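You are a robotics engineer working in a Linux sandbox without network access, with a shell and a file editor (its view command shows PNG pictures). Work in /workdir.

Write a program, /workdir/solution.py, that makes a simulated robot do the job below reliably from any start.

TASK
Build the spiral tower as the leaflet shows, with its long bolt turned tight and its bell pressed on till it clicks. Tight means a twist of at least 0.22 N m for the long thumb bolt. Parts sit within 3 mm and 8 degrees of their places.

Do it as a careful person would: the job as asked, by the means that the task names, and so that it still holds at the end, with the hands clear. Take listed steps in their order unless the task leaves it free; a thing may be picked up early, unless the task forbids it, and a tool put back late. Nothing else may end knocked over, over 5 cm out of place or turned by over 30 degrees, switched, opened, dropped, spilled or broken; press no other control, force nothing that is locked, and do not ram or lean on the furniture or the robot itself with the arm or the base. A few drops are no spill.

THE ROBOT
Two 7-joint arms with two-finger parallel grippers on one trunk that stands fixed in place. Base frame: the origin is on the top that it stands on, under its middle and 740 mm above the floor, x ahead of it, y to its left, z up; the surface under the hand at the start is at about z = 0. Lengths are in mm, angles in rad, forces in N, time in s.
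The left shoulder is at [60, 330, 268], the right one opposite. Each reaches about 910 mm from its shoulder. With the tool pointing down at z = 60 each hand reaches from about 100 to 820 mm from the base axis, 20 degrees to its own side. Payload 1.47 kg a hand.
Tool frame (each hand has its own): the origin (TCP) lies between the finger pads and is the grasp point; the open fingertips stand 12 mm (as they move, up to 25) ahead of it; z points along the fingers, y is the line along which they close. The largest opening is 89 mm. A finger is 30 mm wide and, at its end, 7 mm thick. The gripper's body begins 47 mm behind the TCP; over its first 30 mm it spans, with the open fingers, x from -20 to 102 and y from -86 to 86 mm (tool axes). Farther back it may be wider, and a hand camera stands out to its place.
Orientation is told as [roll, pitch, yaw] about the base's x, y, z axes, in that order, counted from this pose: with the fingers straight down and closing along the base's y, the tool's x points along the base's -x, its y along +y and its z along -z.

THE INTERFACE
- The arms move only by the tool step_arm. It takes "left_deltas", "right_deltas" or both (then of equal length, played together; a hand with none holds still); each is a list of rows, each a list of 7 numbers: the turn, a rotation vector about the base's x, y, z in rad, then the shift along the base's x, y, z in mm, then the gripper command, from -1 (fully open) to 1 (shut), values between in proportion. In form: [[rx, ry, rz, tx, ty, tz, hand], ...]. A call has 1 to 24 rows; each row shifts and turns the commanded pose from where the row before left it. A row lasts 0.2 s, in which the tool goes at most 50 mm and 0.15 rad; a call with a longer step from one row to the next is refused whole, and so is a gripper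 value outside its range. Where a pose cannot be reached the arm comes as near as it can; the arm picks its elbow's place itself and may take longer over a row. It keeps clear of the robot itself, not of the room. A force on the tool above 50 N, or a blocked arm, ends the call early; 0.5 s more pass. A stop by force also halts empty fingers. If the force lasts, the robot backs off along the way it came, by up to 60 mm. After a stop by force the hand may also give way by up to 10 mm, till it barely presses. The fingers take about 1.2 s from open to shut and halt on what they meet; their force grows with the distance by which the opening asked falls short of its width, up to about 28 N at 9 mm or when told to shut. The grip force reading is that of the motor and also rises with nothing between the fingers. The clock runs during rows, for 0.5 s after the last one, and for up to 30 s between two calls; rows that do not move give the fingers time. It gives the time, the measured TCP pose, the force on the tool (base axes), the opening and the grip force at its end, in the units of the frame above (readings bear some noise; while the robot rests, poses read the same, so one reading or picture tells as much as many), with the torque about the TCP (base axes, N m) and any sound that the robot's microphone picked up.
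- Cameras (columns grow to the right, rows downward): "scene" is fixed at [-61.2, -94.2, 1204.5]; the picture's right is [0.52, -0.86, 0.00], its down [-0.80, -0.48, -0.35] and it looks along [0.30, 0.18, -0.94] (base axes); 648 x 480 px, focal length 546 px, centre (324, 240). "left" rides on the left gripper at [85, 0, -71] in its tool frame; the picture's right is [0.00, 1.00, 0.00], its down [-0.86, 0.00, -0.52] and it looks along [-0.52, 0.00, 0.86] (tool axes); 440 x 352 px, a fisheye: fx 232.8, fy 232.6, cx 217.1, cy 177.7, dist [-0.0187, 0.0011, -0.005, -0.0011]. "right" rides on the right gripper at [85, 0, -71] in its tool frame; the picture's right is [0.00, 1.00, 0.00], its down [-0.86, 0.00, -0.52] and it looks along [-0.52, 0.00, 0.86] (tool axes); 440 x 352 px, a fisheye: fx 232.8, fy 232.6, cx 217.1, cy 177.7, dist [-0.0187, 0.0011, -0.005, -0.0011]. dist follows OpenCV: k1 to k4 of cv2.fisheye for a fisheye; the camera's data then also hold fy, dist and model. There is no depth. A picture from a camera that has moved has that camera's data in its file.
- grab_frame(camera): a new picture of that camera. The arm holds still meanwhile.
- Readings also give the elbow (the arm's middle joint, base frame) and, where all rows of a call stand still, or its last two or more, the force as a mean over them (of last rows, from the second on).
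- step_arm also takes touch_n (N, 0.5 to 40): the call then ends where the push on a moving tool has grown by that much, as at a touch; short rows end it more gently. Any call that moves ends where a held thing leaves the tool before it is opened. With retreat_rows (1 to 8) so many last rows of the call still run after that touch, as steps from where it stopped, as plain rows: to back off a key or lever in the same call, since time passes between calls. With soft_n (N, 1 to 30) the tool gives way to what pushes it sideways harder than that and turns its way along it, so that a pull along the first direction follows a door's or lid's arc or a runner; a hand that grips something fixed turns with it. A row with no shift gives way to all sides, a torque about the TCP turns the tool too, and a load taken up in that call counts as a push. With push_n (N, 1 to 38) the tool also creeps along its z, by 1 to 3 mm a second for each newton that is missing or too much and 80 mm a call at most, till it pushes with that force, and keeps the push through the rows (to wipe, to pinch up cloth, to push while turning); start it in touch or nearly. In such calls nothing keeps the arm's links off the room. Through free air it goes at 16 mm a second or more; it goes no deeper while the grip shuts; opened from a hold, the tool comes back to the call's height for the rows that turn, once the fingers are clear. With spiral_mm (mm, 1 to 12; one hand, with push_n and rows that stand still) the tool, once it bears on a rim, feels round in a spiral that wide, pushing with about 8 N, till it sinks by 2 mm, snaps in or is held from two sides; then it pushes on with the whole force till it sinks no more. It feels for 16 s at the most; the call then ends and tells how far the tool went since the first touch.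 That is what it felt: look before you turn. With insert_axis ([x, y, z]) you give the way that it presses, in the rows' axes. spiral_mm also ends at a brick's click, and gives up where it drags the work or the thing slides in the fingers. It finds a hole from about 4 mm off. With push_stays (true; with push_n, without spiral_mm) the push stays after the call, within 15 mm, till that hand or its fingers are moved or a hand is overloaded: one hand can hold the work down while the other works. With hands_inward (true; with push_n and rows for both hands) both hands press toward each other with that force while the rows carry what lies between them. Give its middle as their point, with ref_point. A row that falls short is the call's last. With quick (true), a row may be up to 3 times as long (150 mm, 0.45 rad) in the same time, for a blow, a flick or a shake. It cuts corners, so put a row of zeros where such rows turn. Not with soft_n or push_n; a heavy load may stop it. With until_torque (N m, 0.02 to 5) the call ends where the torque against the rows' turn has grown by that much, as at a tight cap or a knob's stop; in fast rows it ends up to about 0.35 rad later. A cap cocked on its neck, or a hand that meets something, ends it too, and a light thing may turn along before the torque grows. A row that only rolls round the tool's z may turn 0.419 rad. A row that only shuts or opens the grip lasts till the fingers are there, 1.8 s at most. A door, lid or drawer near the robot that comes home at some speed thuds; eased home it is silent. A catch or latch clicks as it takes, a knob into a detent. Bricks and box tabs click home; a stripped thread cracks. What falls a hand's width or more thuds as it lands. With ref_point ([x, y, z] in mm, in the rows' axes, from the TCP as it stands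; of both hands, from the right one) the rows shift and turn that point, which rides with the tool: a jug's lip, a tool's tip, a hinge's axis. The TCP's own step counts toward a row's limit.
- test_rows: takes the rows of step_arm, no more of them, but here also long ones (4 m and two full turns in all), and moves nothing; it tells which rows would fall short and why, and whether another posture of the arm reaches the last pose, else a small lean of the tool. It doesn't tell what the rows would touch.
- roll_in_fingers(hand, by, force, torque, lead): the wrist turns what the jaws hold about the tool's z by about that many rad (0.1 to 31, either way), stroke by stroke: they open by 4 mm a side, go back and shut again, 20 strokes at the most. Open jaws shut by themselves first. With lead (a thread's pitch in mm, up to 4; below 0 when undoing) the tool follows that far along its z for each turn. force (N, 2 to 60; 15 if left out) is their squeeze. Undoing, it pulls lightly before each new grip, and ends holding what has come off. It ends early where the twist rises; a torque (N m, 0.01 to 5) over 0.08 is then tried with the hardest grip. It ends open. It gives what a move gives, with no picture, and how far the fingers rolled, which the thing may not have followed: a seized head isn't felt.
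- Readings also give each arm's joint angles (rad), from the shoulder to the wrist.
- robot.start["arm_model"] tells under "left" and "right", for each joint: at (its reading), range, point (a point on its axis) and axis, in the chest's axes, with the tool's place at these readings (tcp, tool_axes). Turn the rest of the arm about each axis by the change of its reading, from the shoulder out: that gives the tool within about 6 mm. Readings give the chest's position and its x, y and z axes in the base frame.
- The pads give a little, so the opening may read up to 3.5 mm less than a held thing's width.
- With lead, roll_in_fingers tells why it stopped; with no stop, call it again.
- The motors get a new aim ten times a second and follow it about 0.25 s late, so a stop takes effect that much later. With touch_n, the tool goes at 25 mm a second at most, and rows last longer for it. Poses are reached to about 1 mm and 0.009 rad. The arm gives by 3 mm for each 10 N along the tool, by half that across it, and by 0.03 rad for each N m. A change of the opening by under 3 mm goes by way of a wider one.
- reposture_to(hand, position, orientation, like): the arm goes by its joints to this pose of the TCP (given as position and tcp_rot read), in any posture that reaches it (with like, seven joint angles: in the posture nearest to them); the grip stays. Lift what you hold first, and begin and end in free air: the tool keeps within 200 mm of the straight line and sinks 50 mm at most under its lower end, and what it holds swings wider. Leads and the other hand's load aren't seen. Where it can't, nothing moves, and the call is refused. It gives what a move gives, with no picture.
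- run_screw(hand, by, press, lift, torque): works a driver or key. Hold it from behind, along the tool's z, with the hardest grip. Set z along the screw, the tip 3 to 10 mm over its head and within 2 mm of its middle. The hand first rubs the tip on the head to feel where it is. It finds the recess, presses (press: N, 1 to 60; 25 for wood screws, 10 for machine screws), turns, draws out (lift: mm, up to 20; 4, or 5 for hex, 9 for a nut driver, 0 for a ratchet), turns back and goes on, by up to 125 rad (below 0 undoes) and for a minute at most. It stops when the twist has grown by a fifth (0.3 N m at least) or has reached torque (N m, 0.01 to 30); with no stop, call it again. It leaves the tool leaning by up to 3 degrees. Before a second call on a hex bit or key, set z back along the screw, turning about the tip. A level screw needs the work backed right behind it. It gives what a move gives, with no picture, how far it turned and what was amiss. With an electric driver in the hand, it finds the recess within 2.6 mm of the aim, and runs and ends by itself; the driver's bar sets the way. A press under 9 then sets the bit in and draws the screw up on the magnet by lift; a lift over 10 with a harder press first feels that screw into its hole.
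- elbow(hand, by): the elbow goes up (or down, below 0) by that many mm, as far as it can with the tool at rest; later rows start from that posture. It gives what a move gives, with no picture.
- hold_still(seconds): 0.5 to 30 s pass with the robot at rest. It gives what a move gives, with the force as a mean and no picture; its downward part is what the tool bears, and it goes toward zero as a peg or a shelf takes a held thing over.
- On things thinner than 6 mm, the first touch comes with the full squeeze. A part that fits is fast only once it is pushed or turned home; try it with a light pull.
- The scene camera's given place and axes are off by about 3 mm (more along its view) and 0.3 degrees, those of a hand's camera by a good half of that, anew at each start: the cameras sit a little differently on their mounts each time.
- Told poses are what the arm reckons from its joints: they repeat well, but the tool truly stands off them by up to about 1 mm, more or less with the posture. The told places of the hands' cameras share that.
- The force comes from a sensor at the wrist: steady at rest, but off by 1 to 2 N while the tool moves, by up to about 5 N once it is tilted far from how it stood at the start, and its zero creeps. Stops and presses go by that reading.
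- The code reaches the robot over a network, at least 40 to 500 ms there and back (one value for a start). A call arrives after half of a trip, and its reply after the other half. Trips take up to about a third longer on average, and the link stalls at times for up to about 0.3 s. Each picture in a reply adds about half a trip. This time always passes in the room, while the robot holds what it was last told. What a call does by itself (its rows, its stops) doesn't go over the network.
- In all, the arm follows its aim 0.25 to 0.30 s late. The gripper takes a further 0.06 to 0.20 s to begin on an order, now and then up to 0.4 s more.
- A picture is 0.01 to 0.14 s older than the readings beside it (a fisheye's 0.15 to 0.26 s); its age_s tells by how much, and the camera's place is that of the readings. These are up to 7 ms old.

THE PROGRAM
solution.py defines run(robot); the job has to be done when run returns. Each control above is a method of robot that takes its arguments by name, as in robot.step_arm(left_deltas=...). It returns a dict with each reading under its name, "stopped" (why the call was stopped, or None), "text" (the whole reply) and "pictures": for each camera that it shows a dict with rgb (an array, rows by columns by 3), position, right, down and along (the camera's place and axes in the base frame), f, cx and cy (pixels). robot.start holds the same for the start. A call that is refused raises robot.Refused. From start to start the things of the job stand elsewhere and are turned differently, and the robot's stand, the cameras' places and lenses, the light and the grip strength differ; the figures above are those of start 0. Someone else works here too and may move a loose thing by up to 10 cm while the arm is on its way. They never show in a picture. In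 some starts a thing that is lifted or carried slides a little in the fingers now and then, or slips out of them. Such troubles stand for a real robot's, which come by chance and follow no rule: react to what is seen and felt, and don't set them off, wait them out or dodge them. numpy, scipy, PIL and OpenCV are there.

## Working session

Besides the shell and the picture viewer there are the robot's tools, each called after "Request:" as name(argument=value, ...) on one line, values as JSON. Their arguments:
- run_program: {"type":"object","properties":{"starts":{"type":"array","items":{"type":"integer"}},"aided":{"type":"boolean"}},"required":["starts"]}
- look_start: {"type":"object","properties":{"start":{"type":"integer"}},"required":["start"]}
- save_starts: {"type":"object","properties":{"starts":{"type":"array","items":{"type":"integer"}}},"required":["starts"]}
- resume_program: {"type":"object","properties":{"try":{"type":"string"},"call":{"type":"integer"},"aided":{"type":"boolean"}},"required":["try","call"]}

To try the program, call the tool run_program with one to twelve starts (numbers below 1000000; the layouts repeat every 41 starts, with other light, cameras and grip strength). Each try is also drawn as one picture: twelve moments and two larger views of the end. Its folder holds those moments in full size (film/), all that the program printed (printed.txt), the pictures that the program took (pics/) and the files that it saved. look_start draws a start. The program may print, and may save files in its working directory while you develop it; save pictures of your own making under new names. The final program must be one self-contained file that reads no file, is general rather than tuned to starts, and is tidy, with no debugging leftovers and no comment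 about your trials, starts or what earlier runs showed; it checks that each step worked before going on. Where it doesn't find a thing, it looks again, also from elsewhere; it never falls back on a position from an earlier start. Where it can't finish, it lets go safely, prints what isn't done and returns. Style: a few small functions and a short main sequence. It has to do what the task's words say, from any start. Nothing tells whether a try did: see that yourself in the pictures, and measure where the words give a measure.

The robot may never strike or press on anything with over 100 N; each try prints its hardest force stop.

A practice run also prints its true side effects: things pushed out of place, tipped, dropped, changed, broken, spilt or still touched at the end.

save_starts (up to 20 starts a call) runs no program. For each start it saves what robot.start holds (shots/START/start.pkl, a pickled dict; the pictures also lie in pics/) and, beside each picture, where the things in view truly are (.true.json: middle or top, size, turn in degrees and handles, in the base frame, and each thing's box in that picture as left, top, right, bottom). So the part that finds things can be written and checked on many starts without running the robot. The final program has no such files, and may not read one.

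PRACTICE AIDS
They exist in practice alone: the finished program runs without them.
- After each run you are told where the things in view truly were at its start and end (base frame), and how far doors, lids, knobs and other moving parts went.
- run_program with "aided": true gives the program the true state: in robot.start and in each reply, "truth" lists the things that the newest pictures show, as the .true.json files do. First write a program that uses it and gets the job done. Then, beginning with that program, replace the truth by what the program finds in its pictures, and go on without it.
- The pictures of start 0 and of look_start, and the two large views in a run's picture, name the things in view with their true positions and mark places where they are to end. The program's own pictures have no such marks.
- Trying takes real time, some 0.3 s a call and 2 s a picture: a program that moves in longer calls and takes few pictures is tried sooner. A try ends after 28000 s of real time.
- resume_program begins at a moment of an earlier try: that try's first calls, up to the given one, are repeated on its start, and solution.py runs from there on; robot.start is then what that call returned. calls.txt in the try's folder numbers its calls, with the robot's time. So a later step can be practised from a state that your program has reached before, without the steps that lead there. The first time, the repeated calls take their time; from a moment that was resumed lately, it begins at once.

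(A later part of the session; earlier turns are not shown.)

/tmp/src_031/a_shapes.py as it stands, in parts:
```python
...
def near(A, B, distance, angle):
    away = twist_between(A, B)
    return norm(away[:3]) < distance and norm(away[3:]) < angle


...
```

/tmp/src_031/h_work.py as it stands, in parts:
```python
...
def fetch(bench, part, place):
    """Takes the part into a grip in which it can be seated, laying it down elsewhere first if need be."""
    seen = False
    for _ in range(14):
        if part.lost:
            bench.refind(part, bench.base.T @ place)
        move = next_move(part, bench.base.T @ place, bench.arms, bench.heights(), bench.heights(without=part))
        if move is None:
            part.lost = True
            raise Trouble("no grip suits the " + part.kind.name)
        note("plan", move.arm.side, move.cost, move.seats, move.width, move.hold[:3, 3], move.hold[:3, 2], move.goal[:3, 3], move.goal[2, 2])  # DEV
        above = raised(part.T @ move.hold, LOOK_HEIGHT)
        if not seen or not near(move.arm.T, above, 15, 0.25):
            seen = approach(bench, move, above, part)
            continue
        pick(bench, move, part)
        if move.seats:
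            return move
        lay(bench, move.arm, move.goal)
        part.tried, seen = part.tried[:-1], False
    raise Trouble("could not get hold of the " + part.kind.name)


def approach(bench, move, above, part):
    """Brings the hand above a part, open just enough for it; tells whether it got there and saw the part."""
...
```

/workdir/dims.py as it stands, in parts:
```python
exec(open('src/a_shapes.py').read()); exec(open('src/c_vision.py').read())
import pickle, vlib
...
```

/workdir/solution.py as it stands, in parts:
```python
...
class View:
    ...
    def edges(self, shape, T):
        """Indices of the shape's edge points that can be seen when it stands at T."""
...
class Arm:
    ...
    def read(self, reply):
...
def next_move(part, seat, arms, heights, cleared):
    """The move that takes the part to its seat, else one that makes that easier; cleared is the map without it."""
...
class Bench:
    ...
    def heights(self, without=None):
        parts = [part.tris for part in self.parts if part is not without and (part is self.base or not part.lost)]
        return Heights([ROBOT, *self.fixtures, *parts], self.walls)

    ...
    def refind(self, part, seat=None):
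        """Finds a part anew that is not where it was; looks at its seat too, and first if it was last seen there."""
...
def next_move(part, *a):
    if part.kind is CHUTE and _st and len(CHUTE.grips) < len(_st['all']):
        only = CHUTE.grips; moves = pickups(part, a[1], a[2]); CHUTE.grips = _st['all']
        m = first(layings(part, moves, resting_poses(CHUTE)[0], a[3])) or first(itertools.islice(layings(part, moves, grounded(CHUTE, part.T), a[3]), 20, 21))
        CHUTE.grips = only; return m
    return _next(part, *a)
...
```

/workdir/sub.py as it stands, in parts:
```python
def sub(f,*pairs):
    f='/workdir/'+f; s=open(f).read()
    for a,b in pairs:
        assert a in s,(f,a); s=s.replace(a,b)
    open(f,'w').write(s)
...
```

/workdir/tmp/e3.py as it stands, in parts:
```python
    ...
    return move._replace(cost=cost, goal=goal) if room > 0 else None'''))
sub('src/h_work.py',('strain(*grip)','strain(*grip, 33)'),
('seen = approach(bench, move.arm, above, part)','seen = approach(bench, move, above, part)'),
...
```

Request:
run_program(starts=[517,82,56,83])

```text
start 517: the program ran to its end; ended at 233 s after 125 calls; force stops 0; side effects: none; picture: runs/033_start517/film.png
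truly, at the start (base frame, mm): spiral tower base middle [298.0, 76.0, 14.0], turned -166.0 degrees; foot drum middle [192.0, -285.0, 15.0], turned 149.0 degrees; catch cup middle [270.0, -479.0, 8.0], turned 147.0 degrees; run-out chute middle [477.0, -29.0, 17.0], turned 30.0 degrees; spiral ramp middle [248.0, 292.0, 15.0], turned 97.0 degrees; spiral ramp middle [344.0, 446.0, 15.0], turned 2.0 degrees; spiral ramp middle [333.0, -144.0, 16.0], turned -73.0 degrees; spiral ramp middle [455.0, 314.0, 15.0], turned 4.0 degrees; spiral ramp middle [441.0, 455.0, 15.0], turned 7.0 degrees; spiral ramp middle [170.0, 436.0, 12.0], turned -74.0 degrees; spiral ramp middle [359.0, 305.0, 15.0], turned 3.0 degrees; funnel bracket middle [295.0, -354.0, 15.0], turned -59.0 degrees; brass collar middle [425.0, -387.0, 8.0], turned 163.0 degrees; ball funnel middle [475.0, 44.0, 16.0], turned 97.0 degrees; bell post middle [628.0, -274.0, 22.0], turned -68.0 degrees; long thumb bolt middle [403.0, -264.0, 13.0], turned -66.0 degrees
truly, at the end (base frame, mm): spiral tower base middle [298.0, 76.0, 14.0], turned -166.0 degrees; foot drum middle [340.0, 73.0, 37.0], turned 134.0 degrees; catch cup middle [232.0, 92.0, 30.0], turned -113.0 degrees; run-out chute middle [477.0, -29.0, 17.0], turned 30.0 degrees; spiral ramp middle [248.0, 292.0, 15.0], turned 97.0 degrees; spiral ramp middle [344.0, 446.0, 15.0], turned 2.0 degrees; spiral ramp middle [333.0, -144.0, 16.0], turned -73.0 degrees; spiral ramp middle [455.0, 314.0, 15.0], turned 4.0 degrees; spiral ramp middle [441.0, 455.0, 15.0], turned 7.0 degrees; spiral ramp middle [170.0, 436.0, 12.0], turned -74.0 degrees; spiral ramp middle [359.0, 305.0, 15.0], turned 3.0 degrees; funnel bracket middle [295.0,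 -354.0, 15.0], turned -59.0 degrees; brass collar middle [425.0, -387.0, 8.0], turned 163.0 degrees; ball funnel middle [475.0, 44.0, 16.0], turned 97.0 degrees; bell post middle [628.0, -274.0, 22.0], turned -68.0 degrees; long thumb bolt middle [403.0, -264.0, 13.0], turned -66.0 degrees
FAILED step 2 AttributeError("'NoneType' object has no attribute 'hold'")

start 82: the program ran to its end; ended at 680 s after 370 calls; force stops 0; side effects: none; picture: runs/033_start82/film.png
truly, at the start (base frame, mm): spiral tower base middle [236.0, 54.0, 14.0], turned 2.0 degrees; foot drum middle [446.0, 33.0, 15.0], turned 114.0 degrees; catch cup middle [177.0, -363.0, 8.0], turned -159.0 degrees; run-out chute middle [384.0, -150.0, 21.0], turned 174.0 degrees; spiral ramp middle [168.0, 222.0, 11.0], turned -31.0 degrees; spiral ramp middle [349.0, 421.0, 15.0], turned -1.0 degrees; spiral ramp middle [538.0, -343.0, 12.0], turned 100.0 degrees; spiral ramp middle [454.0, 285.0, 15.0], turned 1.0 degrees; spiral ramp middle [446.0, 426.0, 15.0], turned 4.0 degrees; spiral ramp middle [182.0, 453.0, 14.0], turned -115.0 degrees; spiral ramp middle [357.0, 279.0, 15.0], turned 0.0 degrees; funnel bracket middle [356.0, -210.0, 15.0], turned 82.0 degrees; brass collar middle [531.0, -256.0, 4.0], turned -66.0 degrees; ball funnel middle [376.0, -73.0, 16.0], turned 91.0 degrees; bell post middle [266.0, -105.0, 22.0], turned 102.0 degrees; long thumb bolt middle [520.0, -474.0, 14.0], turned 12.0 degrees
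truly, at the end (base frame, mm): spiral tower base middle [236.0, 54.0, 14.0], turned 2.0 degrees; foot drum middle [196.0, 65.0, 37.0], turned 62.0 degrees; catch cup middle [297.0, 24.0, 30.0], turned -174.0 degrees; run-out chute middle [233.0, 22.0, 39.0], turned 2.0 degrees; spiral ramp middle [168.0, 222.0, 11.0], turned -31.0 degrees; spiral ramp middle [349.0, 421.0, 15.0], turned -1.0 degrees; spiral ramp middle [538.0, -343.0, 12.0], turned 100.0 degrees; spiral ramp middle [454.0, 285.0, 15.0], turned 1.0 degrees; spiral ramp middle [446.0, 426.0, 15.0], turned 4.0 degrees; spiral ramp middle [182.0, 453.0, 14.0], turned -115.0 degrees; spiral ramp middle [357.0, 279.0, 15.0], turned 0.0 degrees; funnel bracket middle [356.0, -210.0, 15.0], turned 82.0 degrees; brass collar middle [531.0, -256.0, 4.0], turned -66.0 degrees; ball funnel middle [376.0, -73.0, 16.0], turned 91.0 degrees; bell post middle [266.0, -105.0, 22.0], turned 102.0 degrees; long thumb bolt middle [520.0, -474.0, 14.0], turned 12.0 degrees

start 56: the program ran to its end; ended at 171 s after 101 calls; force stops 0; side effects: none; picture: runs/033_start56/film.png
truly, at the start (base frame, mm): spiral tower base middle [376.0, -215.0, 14.0], turned 6.0 degrees; foot drum middle [174.0, -565.0, 15.0], turned -126.0 degrees; catch cup middle [383.0, -566.0, 12.0], turned 14.0 degrees; run-out chute middle [170.0, -467.0, 17.0], turned 83.0 degrees; spiral ramp middle [167.0, -82.0, 11.0], turned 111.0 degrees; spiral ramp middle [318.0, 213.0, 15.0], turned 4.0 degrees; spiral ramp middle [566.0, -526.0, 11.0], turned 75.0 degrees; spiral ramp middle [435.0, 85.0, 15.0], turned 6.0 degrees; spiral ramp middle [473.0, 265.0, 14.0], turned 58.0 degrees; spiral ramp middle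 [222.0, 175.0, 15.0], turned -4.0 degrees; spiral ramp middle [338.0, 72.0, 15.0], turned 5.0 degrees; funnel bracket middle [610.0, -676.0, 11.0], turned -49.0 degrees; brass collar middle [100.0, -615.0, 4.0], turned -129.0 degrees; ball funnel middle [305.0, -382.0, 20.0], turned 125.0 degrees; bell post middle [253.0, -694.0, 22.0], turned 20.0 degrees; long thumb bolt middle [248.0, -476.0, 16.0], turned 26.0 degrees
truly, at the end (base frame, mm): spiral tower base middle [376.0, -215.0, 14.0], turned 6.0 degrees; foot drum middle [336.0, -206.0, 37.0], turned -54.0 degrees; catch cup middle [439.0, -241.0, 30.0], turned 50.0 degrees; run-out chute middle [170.0, -467.0, 17.0], turned 83.0 degrees; spiral ramp middle [167.0, -82.0, 11.0], turned 111.0 degrees; spiral ramp middle [318.0, 213.0, 15.0], turned 4.0 degrees; spiral ramp middle [566.0, -526.0, 11.0], turned 75.0 degrees; spiral ramp middle [435.0, 85.0, 15.0], turned 6.0 degrees; spiral ramp middle [473.0, 265.0, 14.0], turned 58.0 degrees; spiral ramp middle [222.0, 175.0, 15.0], turned -4.0 degrees; spiral ramp middle [338.0, 72.0, 15.0], turned 5.0 degrees; funnel bracket middle [610.0, -676.0, 11.0], turned -49.0 degrees; brass collar middle [100.0, -615.0, 4.0], turned -129.0 degrees; ball funnel middle [305.0, -382.0, 20.0], turned 125.0 degrees; bell post middle [253.0, -694.0, 22.0], turned 20.0 degrees; long thumb bolt middle [248.0, -476.0, 16.0], turned 26.0 degrees
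FAILED step 2 AttributeError("'NoneType' object has no attribute 'hold'")

start 83: the program ran to its end; ended at 200 s after 109 calls; force stops 0; side effects: none; picture: runs/033_start83/film.png
truly, at the start (base frame, mm): spiral tower base middle [345.0, -194.0, 14.0], turned 98.0 degrees; foot drum middle [121.0, -576.0, 15.0], turned 169.0 degrees; catch cup middle [302.0, -595.0, 12.0], turned -94.0 degrees; run-out chute middle [181.0, -427.0, 17.0], turned -129.0 degrees; spiral ramp middle [176.0, 36.0, 11.0], turned -61.0 degrees; spiral ramp middle [366.0, 172.0, 15.0], turned -4.0 degrees; spiral ramp middle [361.0, -429.0, 15.0], turned 99.0 degrees; spiral ramp middle [551.0, 76.0, 12.0], turned 62.0 degrees; spiral ramp middle [491.0, 191.0, 15.0], turned -86.0 degrees; spiral ramp middle [269.0, 171.0, 15.0], turned 0.0 degrees; spiral ramp middle [357.0, 25.0, 15.0], turned 122.0 degrees; funnel bracket middle [267.0, -741.0, 11.0], turned -48.0 degrees; brass collar middle [487.0, -320.0, 4.0], turned 168.0 degrees; ball funnel middle [175.0, -142.0, 16.0], turned 162.0 degrees; bell post middle [543.0, -485.0, 22.0], turned 116.0 degrees; long thumb bolt middle [513.0, -680.0, 9.0], turned 166.0 degrees
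truly, at the end (base frame, mm): spiral tower base middle [345.0, -194.0, 14.0], turned 98.0 degrees; foot drum middle [338.0, -235.0, 37.0], turned -81.0 degrees; catch cup middle [369.0, -130.0, 30.0], turned -10.0 degrees; run-out chute middle [181.0, -427.0, 17.0], turned -129.0 degrees; spiral ramp middle [176.0, 36.0, 11.0], turned -61.0 degrees; spiral ramp middle [366.0, 172.0, 15.0], turned -4.0 degrees; spiral ramp middle [361.0, -429.0, 15.0], turned 99.0 degrees; spiral ramp middle [551.0, 76.0, 12.0], turned 62.0 degrees; spiral ramp middle [491.0, 191.0, 15.0], turned -86.0 degrees; spiral ramp middle [269.0, 171.0, 15.0], turned 0.0 degrees; spiral ramp middle [357.0, 25.0, 15.0], turned 122.0 degrees; funnel bracket middle [267.0, -741.0, 11.0], turned -48.0 degrees; brass collar middle [487.0, -320.0, 4.0], turned 168.0 degrees; ball funnel middle [175.0, -142.0, 16.0], turned 162.0 degrees; bell post middle [543.0, -485.0, 22.0], turned 116.0 degrees; long thumb bolt middle [513.0, -680.0, 9.0], turned 166.0 degrees
FAILED step 2 AttributeError("'NoneType' object has no attribute 'hold'")
```

```bash
cd /workdir && grep -n "step 2" -A150 runs/033_start82/log.txt | cut -d- -f2- | grep -v "orange \[" | cut -c1-190 | head -120; tail -12 runs/033_start56/log.txt | cut -c1-200
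```

```text
47:126 217/294 === step 2 chute
132 228/303 locate chute [0.76 0.75 0.72 0.73 0.73 0.72] [ 384.35 -149.71    4.  ] [ 0.67  0.16  0.   -0.    0.   -0.01] #13
136 234/307 down None [ 0.93  0.72  0.23 -0.    0.    0.01] [ 0.4 -0.4 -0.5]
137 236/309 gripped 64.9
139 237/312 locate chute [0.73 0.69 0.65 0.59 0.7  0.66] [ 385.21 -150.71    4.  ] [ 0.86 -1.    0.    0.   -0.    0.01] #14
144 245/320 in hand 64.9 0.62 [ 0.09  0.83  1.3   0.02  0.02 -0.02] #15
146 250/325 lay stopped in row 7 (right hand): the force on the to [-0.29  0.42  0.46  0.    0.   -0.01]
148 252/326 INJECT laid on side; only 32
165 281/377 examine chute 16 0.56 444 [404.08  31.12  10.6 ] [ 0.63 -0.78 -0.  ] #16
165 281/377 examine chute 16 0.52 397 [404.08  31.12  10.6 ] [ 0.63 -0.78 -0.  ] #17
165 281/377 examine chute 16 0.69 385 [404.08  31.12  10.6 ] [ 0.63 -0.78 -0.  ] #18
165 281/378 plan left 2.8 False 32 [ -4.   -14.55  16.  ] [-0.  1. -0.] [391.72  41.67  10.72] -0.0
170 318/396 locate chute [0.55 0.5  0.54 0.49] [393.51  44.28  10.72] [ 0.06 -0.11  0.11 -0.   -0.   -0.  ] #19
170 318/397 plan left 2.12 False 32 [ -4.   -14.55  16.  ] [-0.  1. -0.] [391.71  41.69  10.71] -0.0
177 328/402 down None [0.24 0.71 0.05 0.   0.   0.  ] [-0.1 -0.4 -0.6]
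178 329/403 gripped 33.3
180 330/405 locate chute [0.55 0.5  0.54 0.49] [393.01  44.92  10.72] [-0.5   0.64  0.   -0.   -0.    0.01] #20
185 336/412 in hand 33.3 0.54 [ 0.41 -0.05  0.56  0.   -0.    0.01] #21
187 340/416 lay stopped in row 6 (left hand): the force on the too [0.48 1.2  0.58 0.   0.   0.01]
203 368/488 examine chute 16 0.65 391 [405.6   52.91  10.78] [ 0.79  0.61 -0.03] #22
203 368/488 examine chute 16 0.58 443 [405.6   52.91  10.78] [ 0.79  0.61 -0.03] #23
203 368/488 examine chute 16 0.49 414 [405.6   52.91  10.78] [ 0.79  0.61 -0.03] #24
203 368/490 plan left 6.62 False 65.4 [  0.   -23.97  28.59] [-0.    0.82 -0.57] [407.01 112.13   0.  ] 1.0
208 406/508 locate chute [0.68 0.65 0.68 0.63] [393.62  43.08  12.58] [1.49 0.52 1.23 0.   0.   0.05] #25
208 406/511 plan right 6.5 False 65.4 [  0.02 -18.57  28.57] [-0.    0.82 -0.57] [435.   -27.92   0.  ] 1.0
213 417/518 locate chute [0.65 0.64 0.63 0.62] [393.4   43.72  12.57] [-0.22  0.65 -0.01  0.    0.    0.01] #26
213 417/520 plan left 6.04 False 65.4 [ -0.   -21.67  31.87] [-0.    0.82 -0.57] [437.    27.93   0.  ] 1.0
217 424/525 locate chute [0.68 0.65 0.66 0.64] [393.75  43.52  12.58] [ 0.35 -0.2   0.    0.    0.   -0.01] #27
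217 424/526 plan right 6.51 False 65.4 [  0.02 -18.59  28.57] [-0.    0.82 -0.57] [435.   -27.92   0.  ] 1.0
221 431/531 locate chute [0.66 0.64 0.64 0.62] [393.21  43.69  12.57] [-0.54  0.17 -0.01  0.    0.   -0.  ] #28
221 431/533 plan left 6.04 False 65.4 [ -0.   -21.67  31.87] [-0.    0.82 -0.57] [437.    27.92   0.  ] 1.0
225 438/538 locate chute [0.66 0.64 0.65 0.63] [393.79  43.73  12.57] [0.58 0.03 0.   0.   0.   0.  ] #29
225 438/539 plan right 6.52 False 65.4 [  0.02 -18.61  28.57] [-0.    0.82 -0.57] [435.   -27.92   0.  ] 1.0
229 446/545 locate chute [0.65 0.64 0.64 0.63] [393.3   43.61  12.57] [-0.49 -0.12 -0.    0.    0.   -0.  ] #30
229 446/546 plan left 6.04 False 65.4 [  0.   -21.67  31.87] [-0.    0.82 -0.57] [437.    27.92   0.  ] 1.0
233 453/552 locate chute [0.66 0.65 0.65 0.63] [393.97  43.87  12.57] [ 0.67  0.26 -0.    0.    0.    0.  ] #31
233 453/553 plan right 6.52 False 65.4 [  0.02 -18.62  28.57] [-0.    0.82 -0.57] [435.   -27.92   0.  ] 1.0
237 460/558 locate chute [0.66 0.64 0.64 0.63] [393.32  43.51  12.57] [-0.65 -0.36 -0.    0.    0.   -0.  ] #32
237 460/559 plan left 6.03 False 65.4 [  0.   -21.67  31.87] [-0.    0.82 -0.57] [437.    27.92   0.  ] 1.0
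241 466/564 locate chute [0.66 0.64 0.65 0.63] [393.91  43.53  12.57] [ 0.59  0.01 -0.    0.    0.   -0.  ] #33
241 466/565 plan right 6.53 False 65.4 [  0.02 -18.64  28.57] [-0.    0.82 -0.57] [435.   -27.92   0.  ] 1.0
245 473/570 locate chute [0.66 0.64 0.65 0.63] [393.19  43.32  12.56] [-0.72 -0.21 -0.    0.    0.   -0.  ] #34
245 473/572 plan left 6.04 False 65.4 [  0.   -21.67  31.87] [-0.    0.82 -0.57] [437.    27.92   0.  ] 1.0
249 480/577 locate chute [0.67 0.65 0.66 0.63] [393.64  43.66  12.56] [ 0.45  0.34 -0.    0.    0.   -0.  ] #35
249 480/578 plan right 6.54 False 65.4 [  0.02 -18.66  28.57] [-0.    0.82 -0.57] [435.   -27.92   0.  ] 1.0
253 488/584 locate chute [0.66 0.64 0.64 0.62] [393.2   43.53  12.56] [-0.44 -0.14 -0.    0.    0.   -0.  ] #36
253 488/584 TROUBLE could not get hold of the chute
253 488/585 plan left 6.04 False 65.4 [  0.   -21.67  31.87] [-0.    0.82 -0.57] [437.    27.92   0.  ] 1.0
257 494/590 locate chute [0.67 0.65 0.66 0.63] [394.05  43.79  12.56] [ 0.85  0.26 -0.    0.    0.    0.  ] #37
257 494/591 plan right 6.55 False 65.4 [  0.02 -18.68  28.57] [-0.    0.82 -0.57] [435.   -27.92   0.  ] 1.0
261 501/597 locate chute [0.66 0.64 0.65 0.63] [393.28  43.33  12.56] [-0.77 -0.46  0.    0.    0.    0.  ] #38
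261 501/598 plan left 6.04 False 65.4 [  0.   -21.67  31.87] [-0.    0.82 -0.57] [437.    27.92   0.  ] 1.0
265 508/604 locate chute [0.68 0.65 0.66 0.64] [393.74  43.55  12.56] [ 0.46  0.22  0.    0.    0.   -0.  ] #39
265 508/605 plan right 6.55 False 65.4 [  0.02 -18.69  28.57] [-0.    0.82 -0.57] [435.   -27.92   0.  ] 1.0
269 515/610 locate chute [0.66 0.64 0.64 0.62] [393.26  43.41  12.56] [-0.48 -0.15 -0.01  0.    0.    0.  ] #40
269 515/611 plan left 6.04 False 65.4 [  0.   -21.67  31.87] [-0.    0.82 -0.57] [437.    27.92   0.  ] 1.0
273 522/617 locate chute [0.67 0.65 0.65 0.63] [394.01  43.89  12.56] [ 0.75  0.48 -0.    0.    0.   -0.01] #41
273 522/619 plan right 6.56 False 65.4 [  0.02 -18.72  28.57] [-0.    0.82 -0.57] [435.   -27.92   0.  ] 1.0
277 530/626 locate chute [0.66 0.64 0.65 0.63] [393.11  43.32  12.56] [-0.9  -0.57  0.    0.    0.    0.01] #42
277 530/627 plan left 6.04 False 65.4 [  0.   -21.67  31.87] [-0.    0.82 -0.57] [437.    27.93   0.  ] 1.0
281 536/633 locate chute [0.67 0.65 0.66 0.64] [393.87  43.77  12.55] [ 0.76  0.45 -0.    0.    0.   -0.01] #43
281 536/634 plan right 6.57 False 65.4 [  0.02 -18.74  28.57] [-0.    0.82 -0.57] [435.   -27.92   0.  ] 1.0
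285 543/639 locate chute [0.66 0.64 0.64 0.62] [393.11  43.42  12.56] [-0.76 -0.35  0.    0.    0.   -0.  ] #44
285 543/641 plan right 5.89 False 65.4 [  0.02 -18.74  28.57] [-0.    0.82 -0.57] [435.   -27.92   0.  ] 1.0
290 552/646 down None [-0.5   0.37  0.1   0.    0.   -0.  ] [0.2 0.1 0. ]
291 554/647 gripped 65.3
293 554/649 locate chute [0.63 0.6  0.62 0.58] [389.97  43.97  12.55] [-3.14  0.55 -0.01 -0.    0.   -0.09] #45
298 563/658 in hand 65.3 0.47 [ 0.16 -0.09 -0.96  0.01  0.   -0.01] #46
298 563/658 slid 0.7 [ 6.05 -0.19  9.83 -0.03  0.32 -0.02] #47
298 563/658 TROUBLE the chute has slid in the fingers
304 569/664 in hand 65.3 0.69 [-0.13  0.01 -0.62 -0.01  0.01  0.  ] #48
306 574/668 lay None [ 0.1   0.46 -0.87 -0.   -0.   -0.  ]
308 576/670 plan left 1.71 True 21 [-3.   -0.   39.98] [ 0.  0. -1.] [232.56  21.84  21.87] 1.0
313 585/678 locate chute [0.36 0.36 0.34 0.32 0.33 0.33] [406.65   7.77  -0.  ] [-0.35  7.7  -0.   -0.   -0.   -0.13] #49
313 585/679 plan left 1.38 True 21 [-3.    0.   39.98] [ 0. -0. -1.] [232.56  21.84  21.87] 1.0
320 594/685 down stopped in row 5 (left hand): the force on the too [-5.89 -1.39  3.22 -0.    0.01 -0.01] [ 0.3 -0.2  3.8]
321 596/686 gripped 3.7
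323 596/688 locate chute [0.57 0.53 0.57 0.52 0.54 0.51] [403.97  11.07  -0.  ] [-2.68  3.3  -0.   -0.    0.    3.13] #50
323 596/688 TROUBLE the fingers missed the chute
341 626/728 examine chute 16 0.68 332 [405.19  10.52  17.26] [-0.02 -0.01  1.  ] #51
341 626/728 examine chute 16 0.71 345 [405.19  10.52  17.26] [-0.02 -0.01  1.  ] #52
341 626/728 examine chute 16 0.65 333 [405.19  10.52  17.26] [-0.02 -0.01  1.  ] #53
341 626/728 plan right 2.07 True 21 [-3.    0.   39.98] [ 0.  0. -1.] [232.56  21.84  21.87] 1.0
345 647/740 locate chute [0.71 0.65 0.58 0.53 0.68 0.62] [404.88  10.6    0.01] [-0.6  -0.07 -0.26 -0.01  0.02 -0.01] #54
345 647/740 plan right 1.38 True 21 [-3.    0.   39.98] [ 0. -0. -1.] [232.56  21.84  21.87] 1.0
350 655/745 down None [ 0.57  0.39 -0.68 -0.01  0.    0.  ] [0.2 0.  0.3]
351 656/746 gripped 20.7
353 657/748 locate chute [0.65 0.59 0.46 0.41 0.62 0.56] [405.13  10.69   0.  ] [ 0.25  0.1  -0.   -0.   -0.    0.01] #55
358 665/757 in hand 20.7 0.49 [ 0.13 -0.01  0.11  0.    0.01  0.  ] #56
358 665/757 slid 0.49 [-0.16  0.01 -0.76 -0.    0.   -0.  ] #57
358 665/757 base 0.75 282 [ 0.09 -0.08  0.  ]
358 665/757 aim 0.75 282 [ 0.   -0.01 -0.  ] #58
363 671/763 insert [-0.05  0.03  0.57 -0.    0.   -0.  ] [-0.2  0.3  1.1]
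367 674/766 base 0.76 346 [ 0.31 -0.02  0.05]
367 674/766 after [0.56 0.54 0.38] 0.56 [ 0.19 -0.09 -0.35  0.    0.   -0.01] #59
367 674/766 === step 3 green ramp
    return action(bench, *arguments)
  File "solution.py", line 1739, in complete
    fit(bench, bench.open_steps()[0])
    ~~~^^^^^^^^^^^^^^^^^^^^^^^^^^^^^^
  File "solution.py", line 1718, in fit
    move = fetch(bench, part, step.place)
  File "solution.py", line 1894, in fetch
    above = raised(part.T @ m.hold, LOOK_HEIGHT)
                            ^^^^^^
AttributeError: 'NoneType' object has no attribute 'hold'

101 170/260 === step 99 end
```

```bash
cd /workdir && cat > tmp/e2.py <<'E'
from sub import *
sub('src/h_work.py',
('''    seen = False
    for _ in range(14):
        if part.lost:
            bench.refind(part, bench.base.T @ place)
        move = next_move(part, bench.base.T @ place, bench.arms, bench.heights(), bench.heights(without=part))
''','''    looks = 0
    for _ in range(14):
        if part.lost:
            bench.refind(part, bench.base.T @ place)
        if looks < 3:   # after three close looks in a row the plan stands
            move = next_move(part, bench.base.T @ place, bench.arms, bench.heights(), bench.heights(without=part))
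'''),
('''        if not seen or not near(move.arm.T, above, 15, 0.25):
            seen = approach(bench, move, above, part)
''','''        if not looks or not near(move.arm.T, above, 15, 0.25):
            looks = looks + 1 if approach(bench, move, above, part) else 0
'''),
('part.tried, seen = part.tried[:-1], False','part.tried, looks = part.tried[:-1], 0'))
s=open('src/a_shapes.py').read()
if not s.startswith('"""'):
    open('src/a_shapes.py','w').write('''"""Builds the spiral tower in the leaflet's order, turns its bolt tight and presses its bell on.

The hand cameras find each part by its colour and fit a model of it to the picture's edges. A height map of the
bench decides the hand, the grip and the way. Each step is checked by touch and by sight, and is tried again if need be.
"""
'''+s)
E
./py tmp/e2.py && sed -n 1,32p src/h_work.py && ./build.sh final && grep -n "note(\|DEV\|open(\|pickle\|print(" solution.py; wc solution.py; awk 'length>130' solution.py | wc -l; cat lint.py; cp solution.py /tmp/solution_final1.py
```

```text
# ---------------------------------------------------------------- handling parts

def fetch(bench, part, place):
    """Takes the part into a grip in which it can be seated, laying it down elsewhere first if need be."""
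    looks = 0
    for _ in range(14):
        if part.lost:
            bench.refind(part, bench.base.T @ place)
        if looks < 3:   # after three close looks in a row the plan stands
            move = next_move(part, bench.base.T @ place, bench.arms, bench.heights(), bench.heights(without=part))
        if move is None:
            part.lost = True
            raise Trouble("no grip suits the " + part.kind.name)
        note("plan", move.arm.side, move.cost, move.seats, move.width, move.hold[:3, 3], move.hold[:3, 2], move.goal[:3, 3], move.goal[2, 2])  # DEV
        above = raised(part.T @ move.hold, LOOK_HEIGHT)
        if not looks or not near(move.arm.T, above, 15, 0.25):
            looks = looks + 1 if approach(bench, move, above, part) else 0
            continue
        pick(bench, move, part)
        if move.seats:
            return move
        lay(bench, move.arm, move.goal)
        part.tried, looks = part.tried[:-1], 0
    raise Trouble("could not get hold of the " + part.kind.name)


def approach(bench, move, above, part):
    """Brings the hand above a part, open just enough for it; tells whether it got there and saw the part."""
    arm, opening = move.arm, move.width + PLAY
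    if opening < arm.width:
1796:        print(f"Not done, because {trouble}. Still to be fitted: {missing}.")
 1797 11736 89284 solution.py
0
import ast,sys,builtins,symtable
src=open('solution.py').read()
top=symtable.symtable(src,'s','exec')
g={s.get_name() for s in top.get_symbols() if s.is_assigned() or s.is_imported() or s.is_namespace()}|set(dir(builtins))
used=set()
def walk(t):
    for s in t.get_symbols():
        if s.is_referenced() and (s.is_global() or t is top):
            used.add(s.get_name())
            if s.get_name() not in g: print('UNDEFINED',s.get_name(),'in',t.get_name())
    for c in t.get_children(): walk(c)
walk(top)
if len(sys.argv)>1: print('unused:',sorted(s.get_name() for s in top.get_symbols() if (s.is_assigned() or s.is_imported()) and s.get_name() not in used))
```

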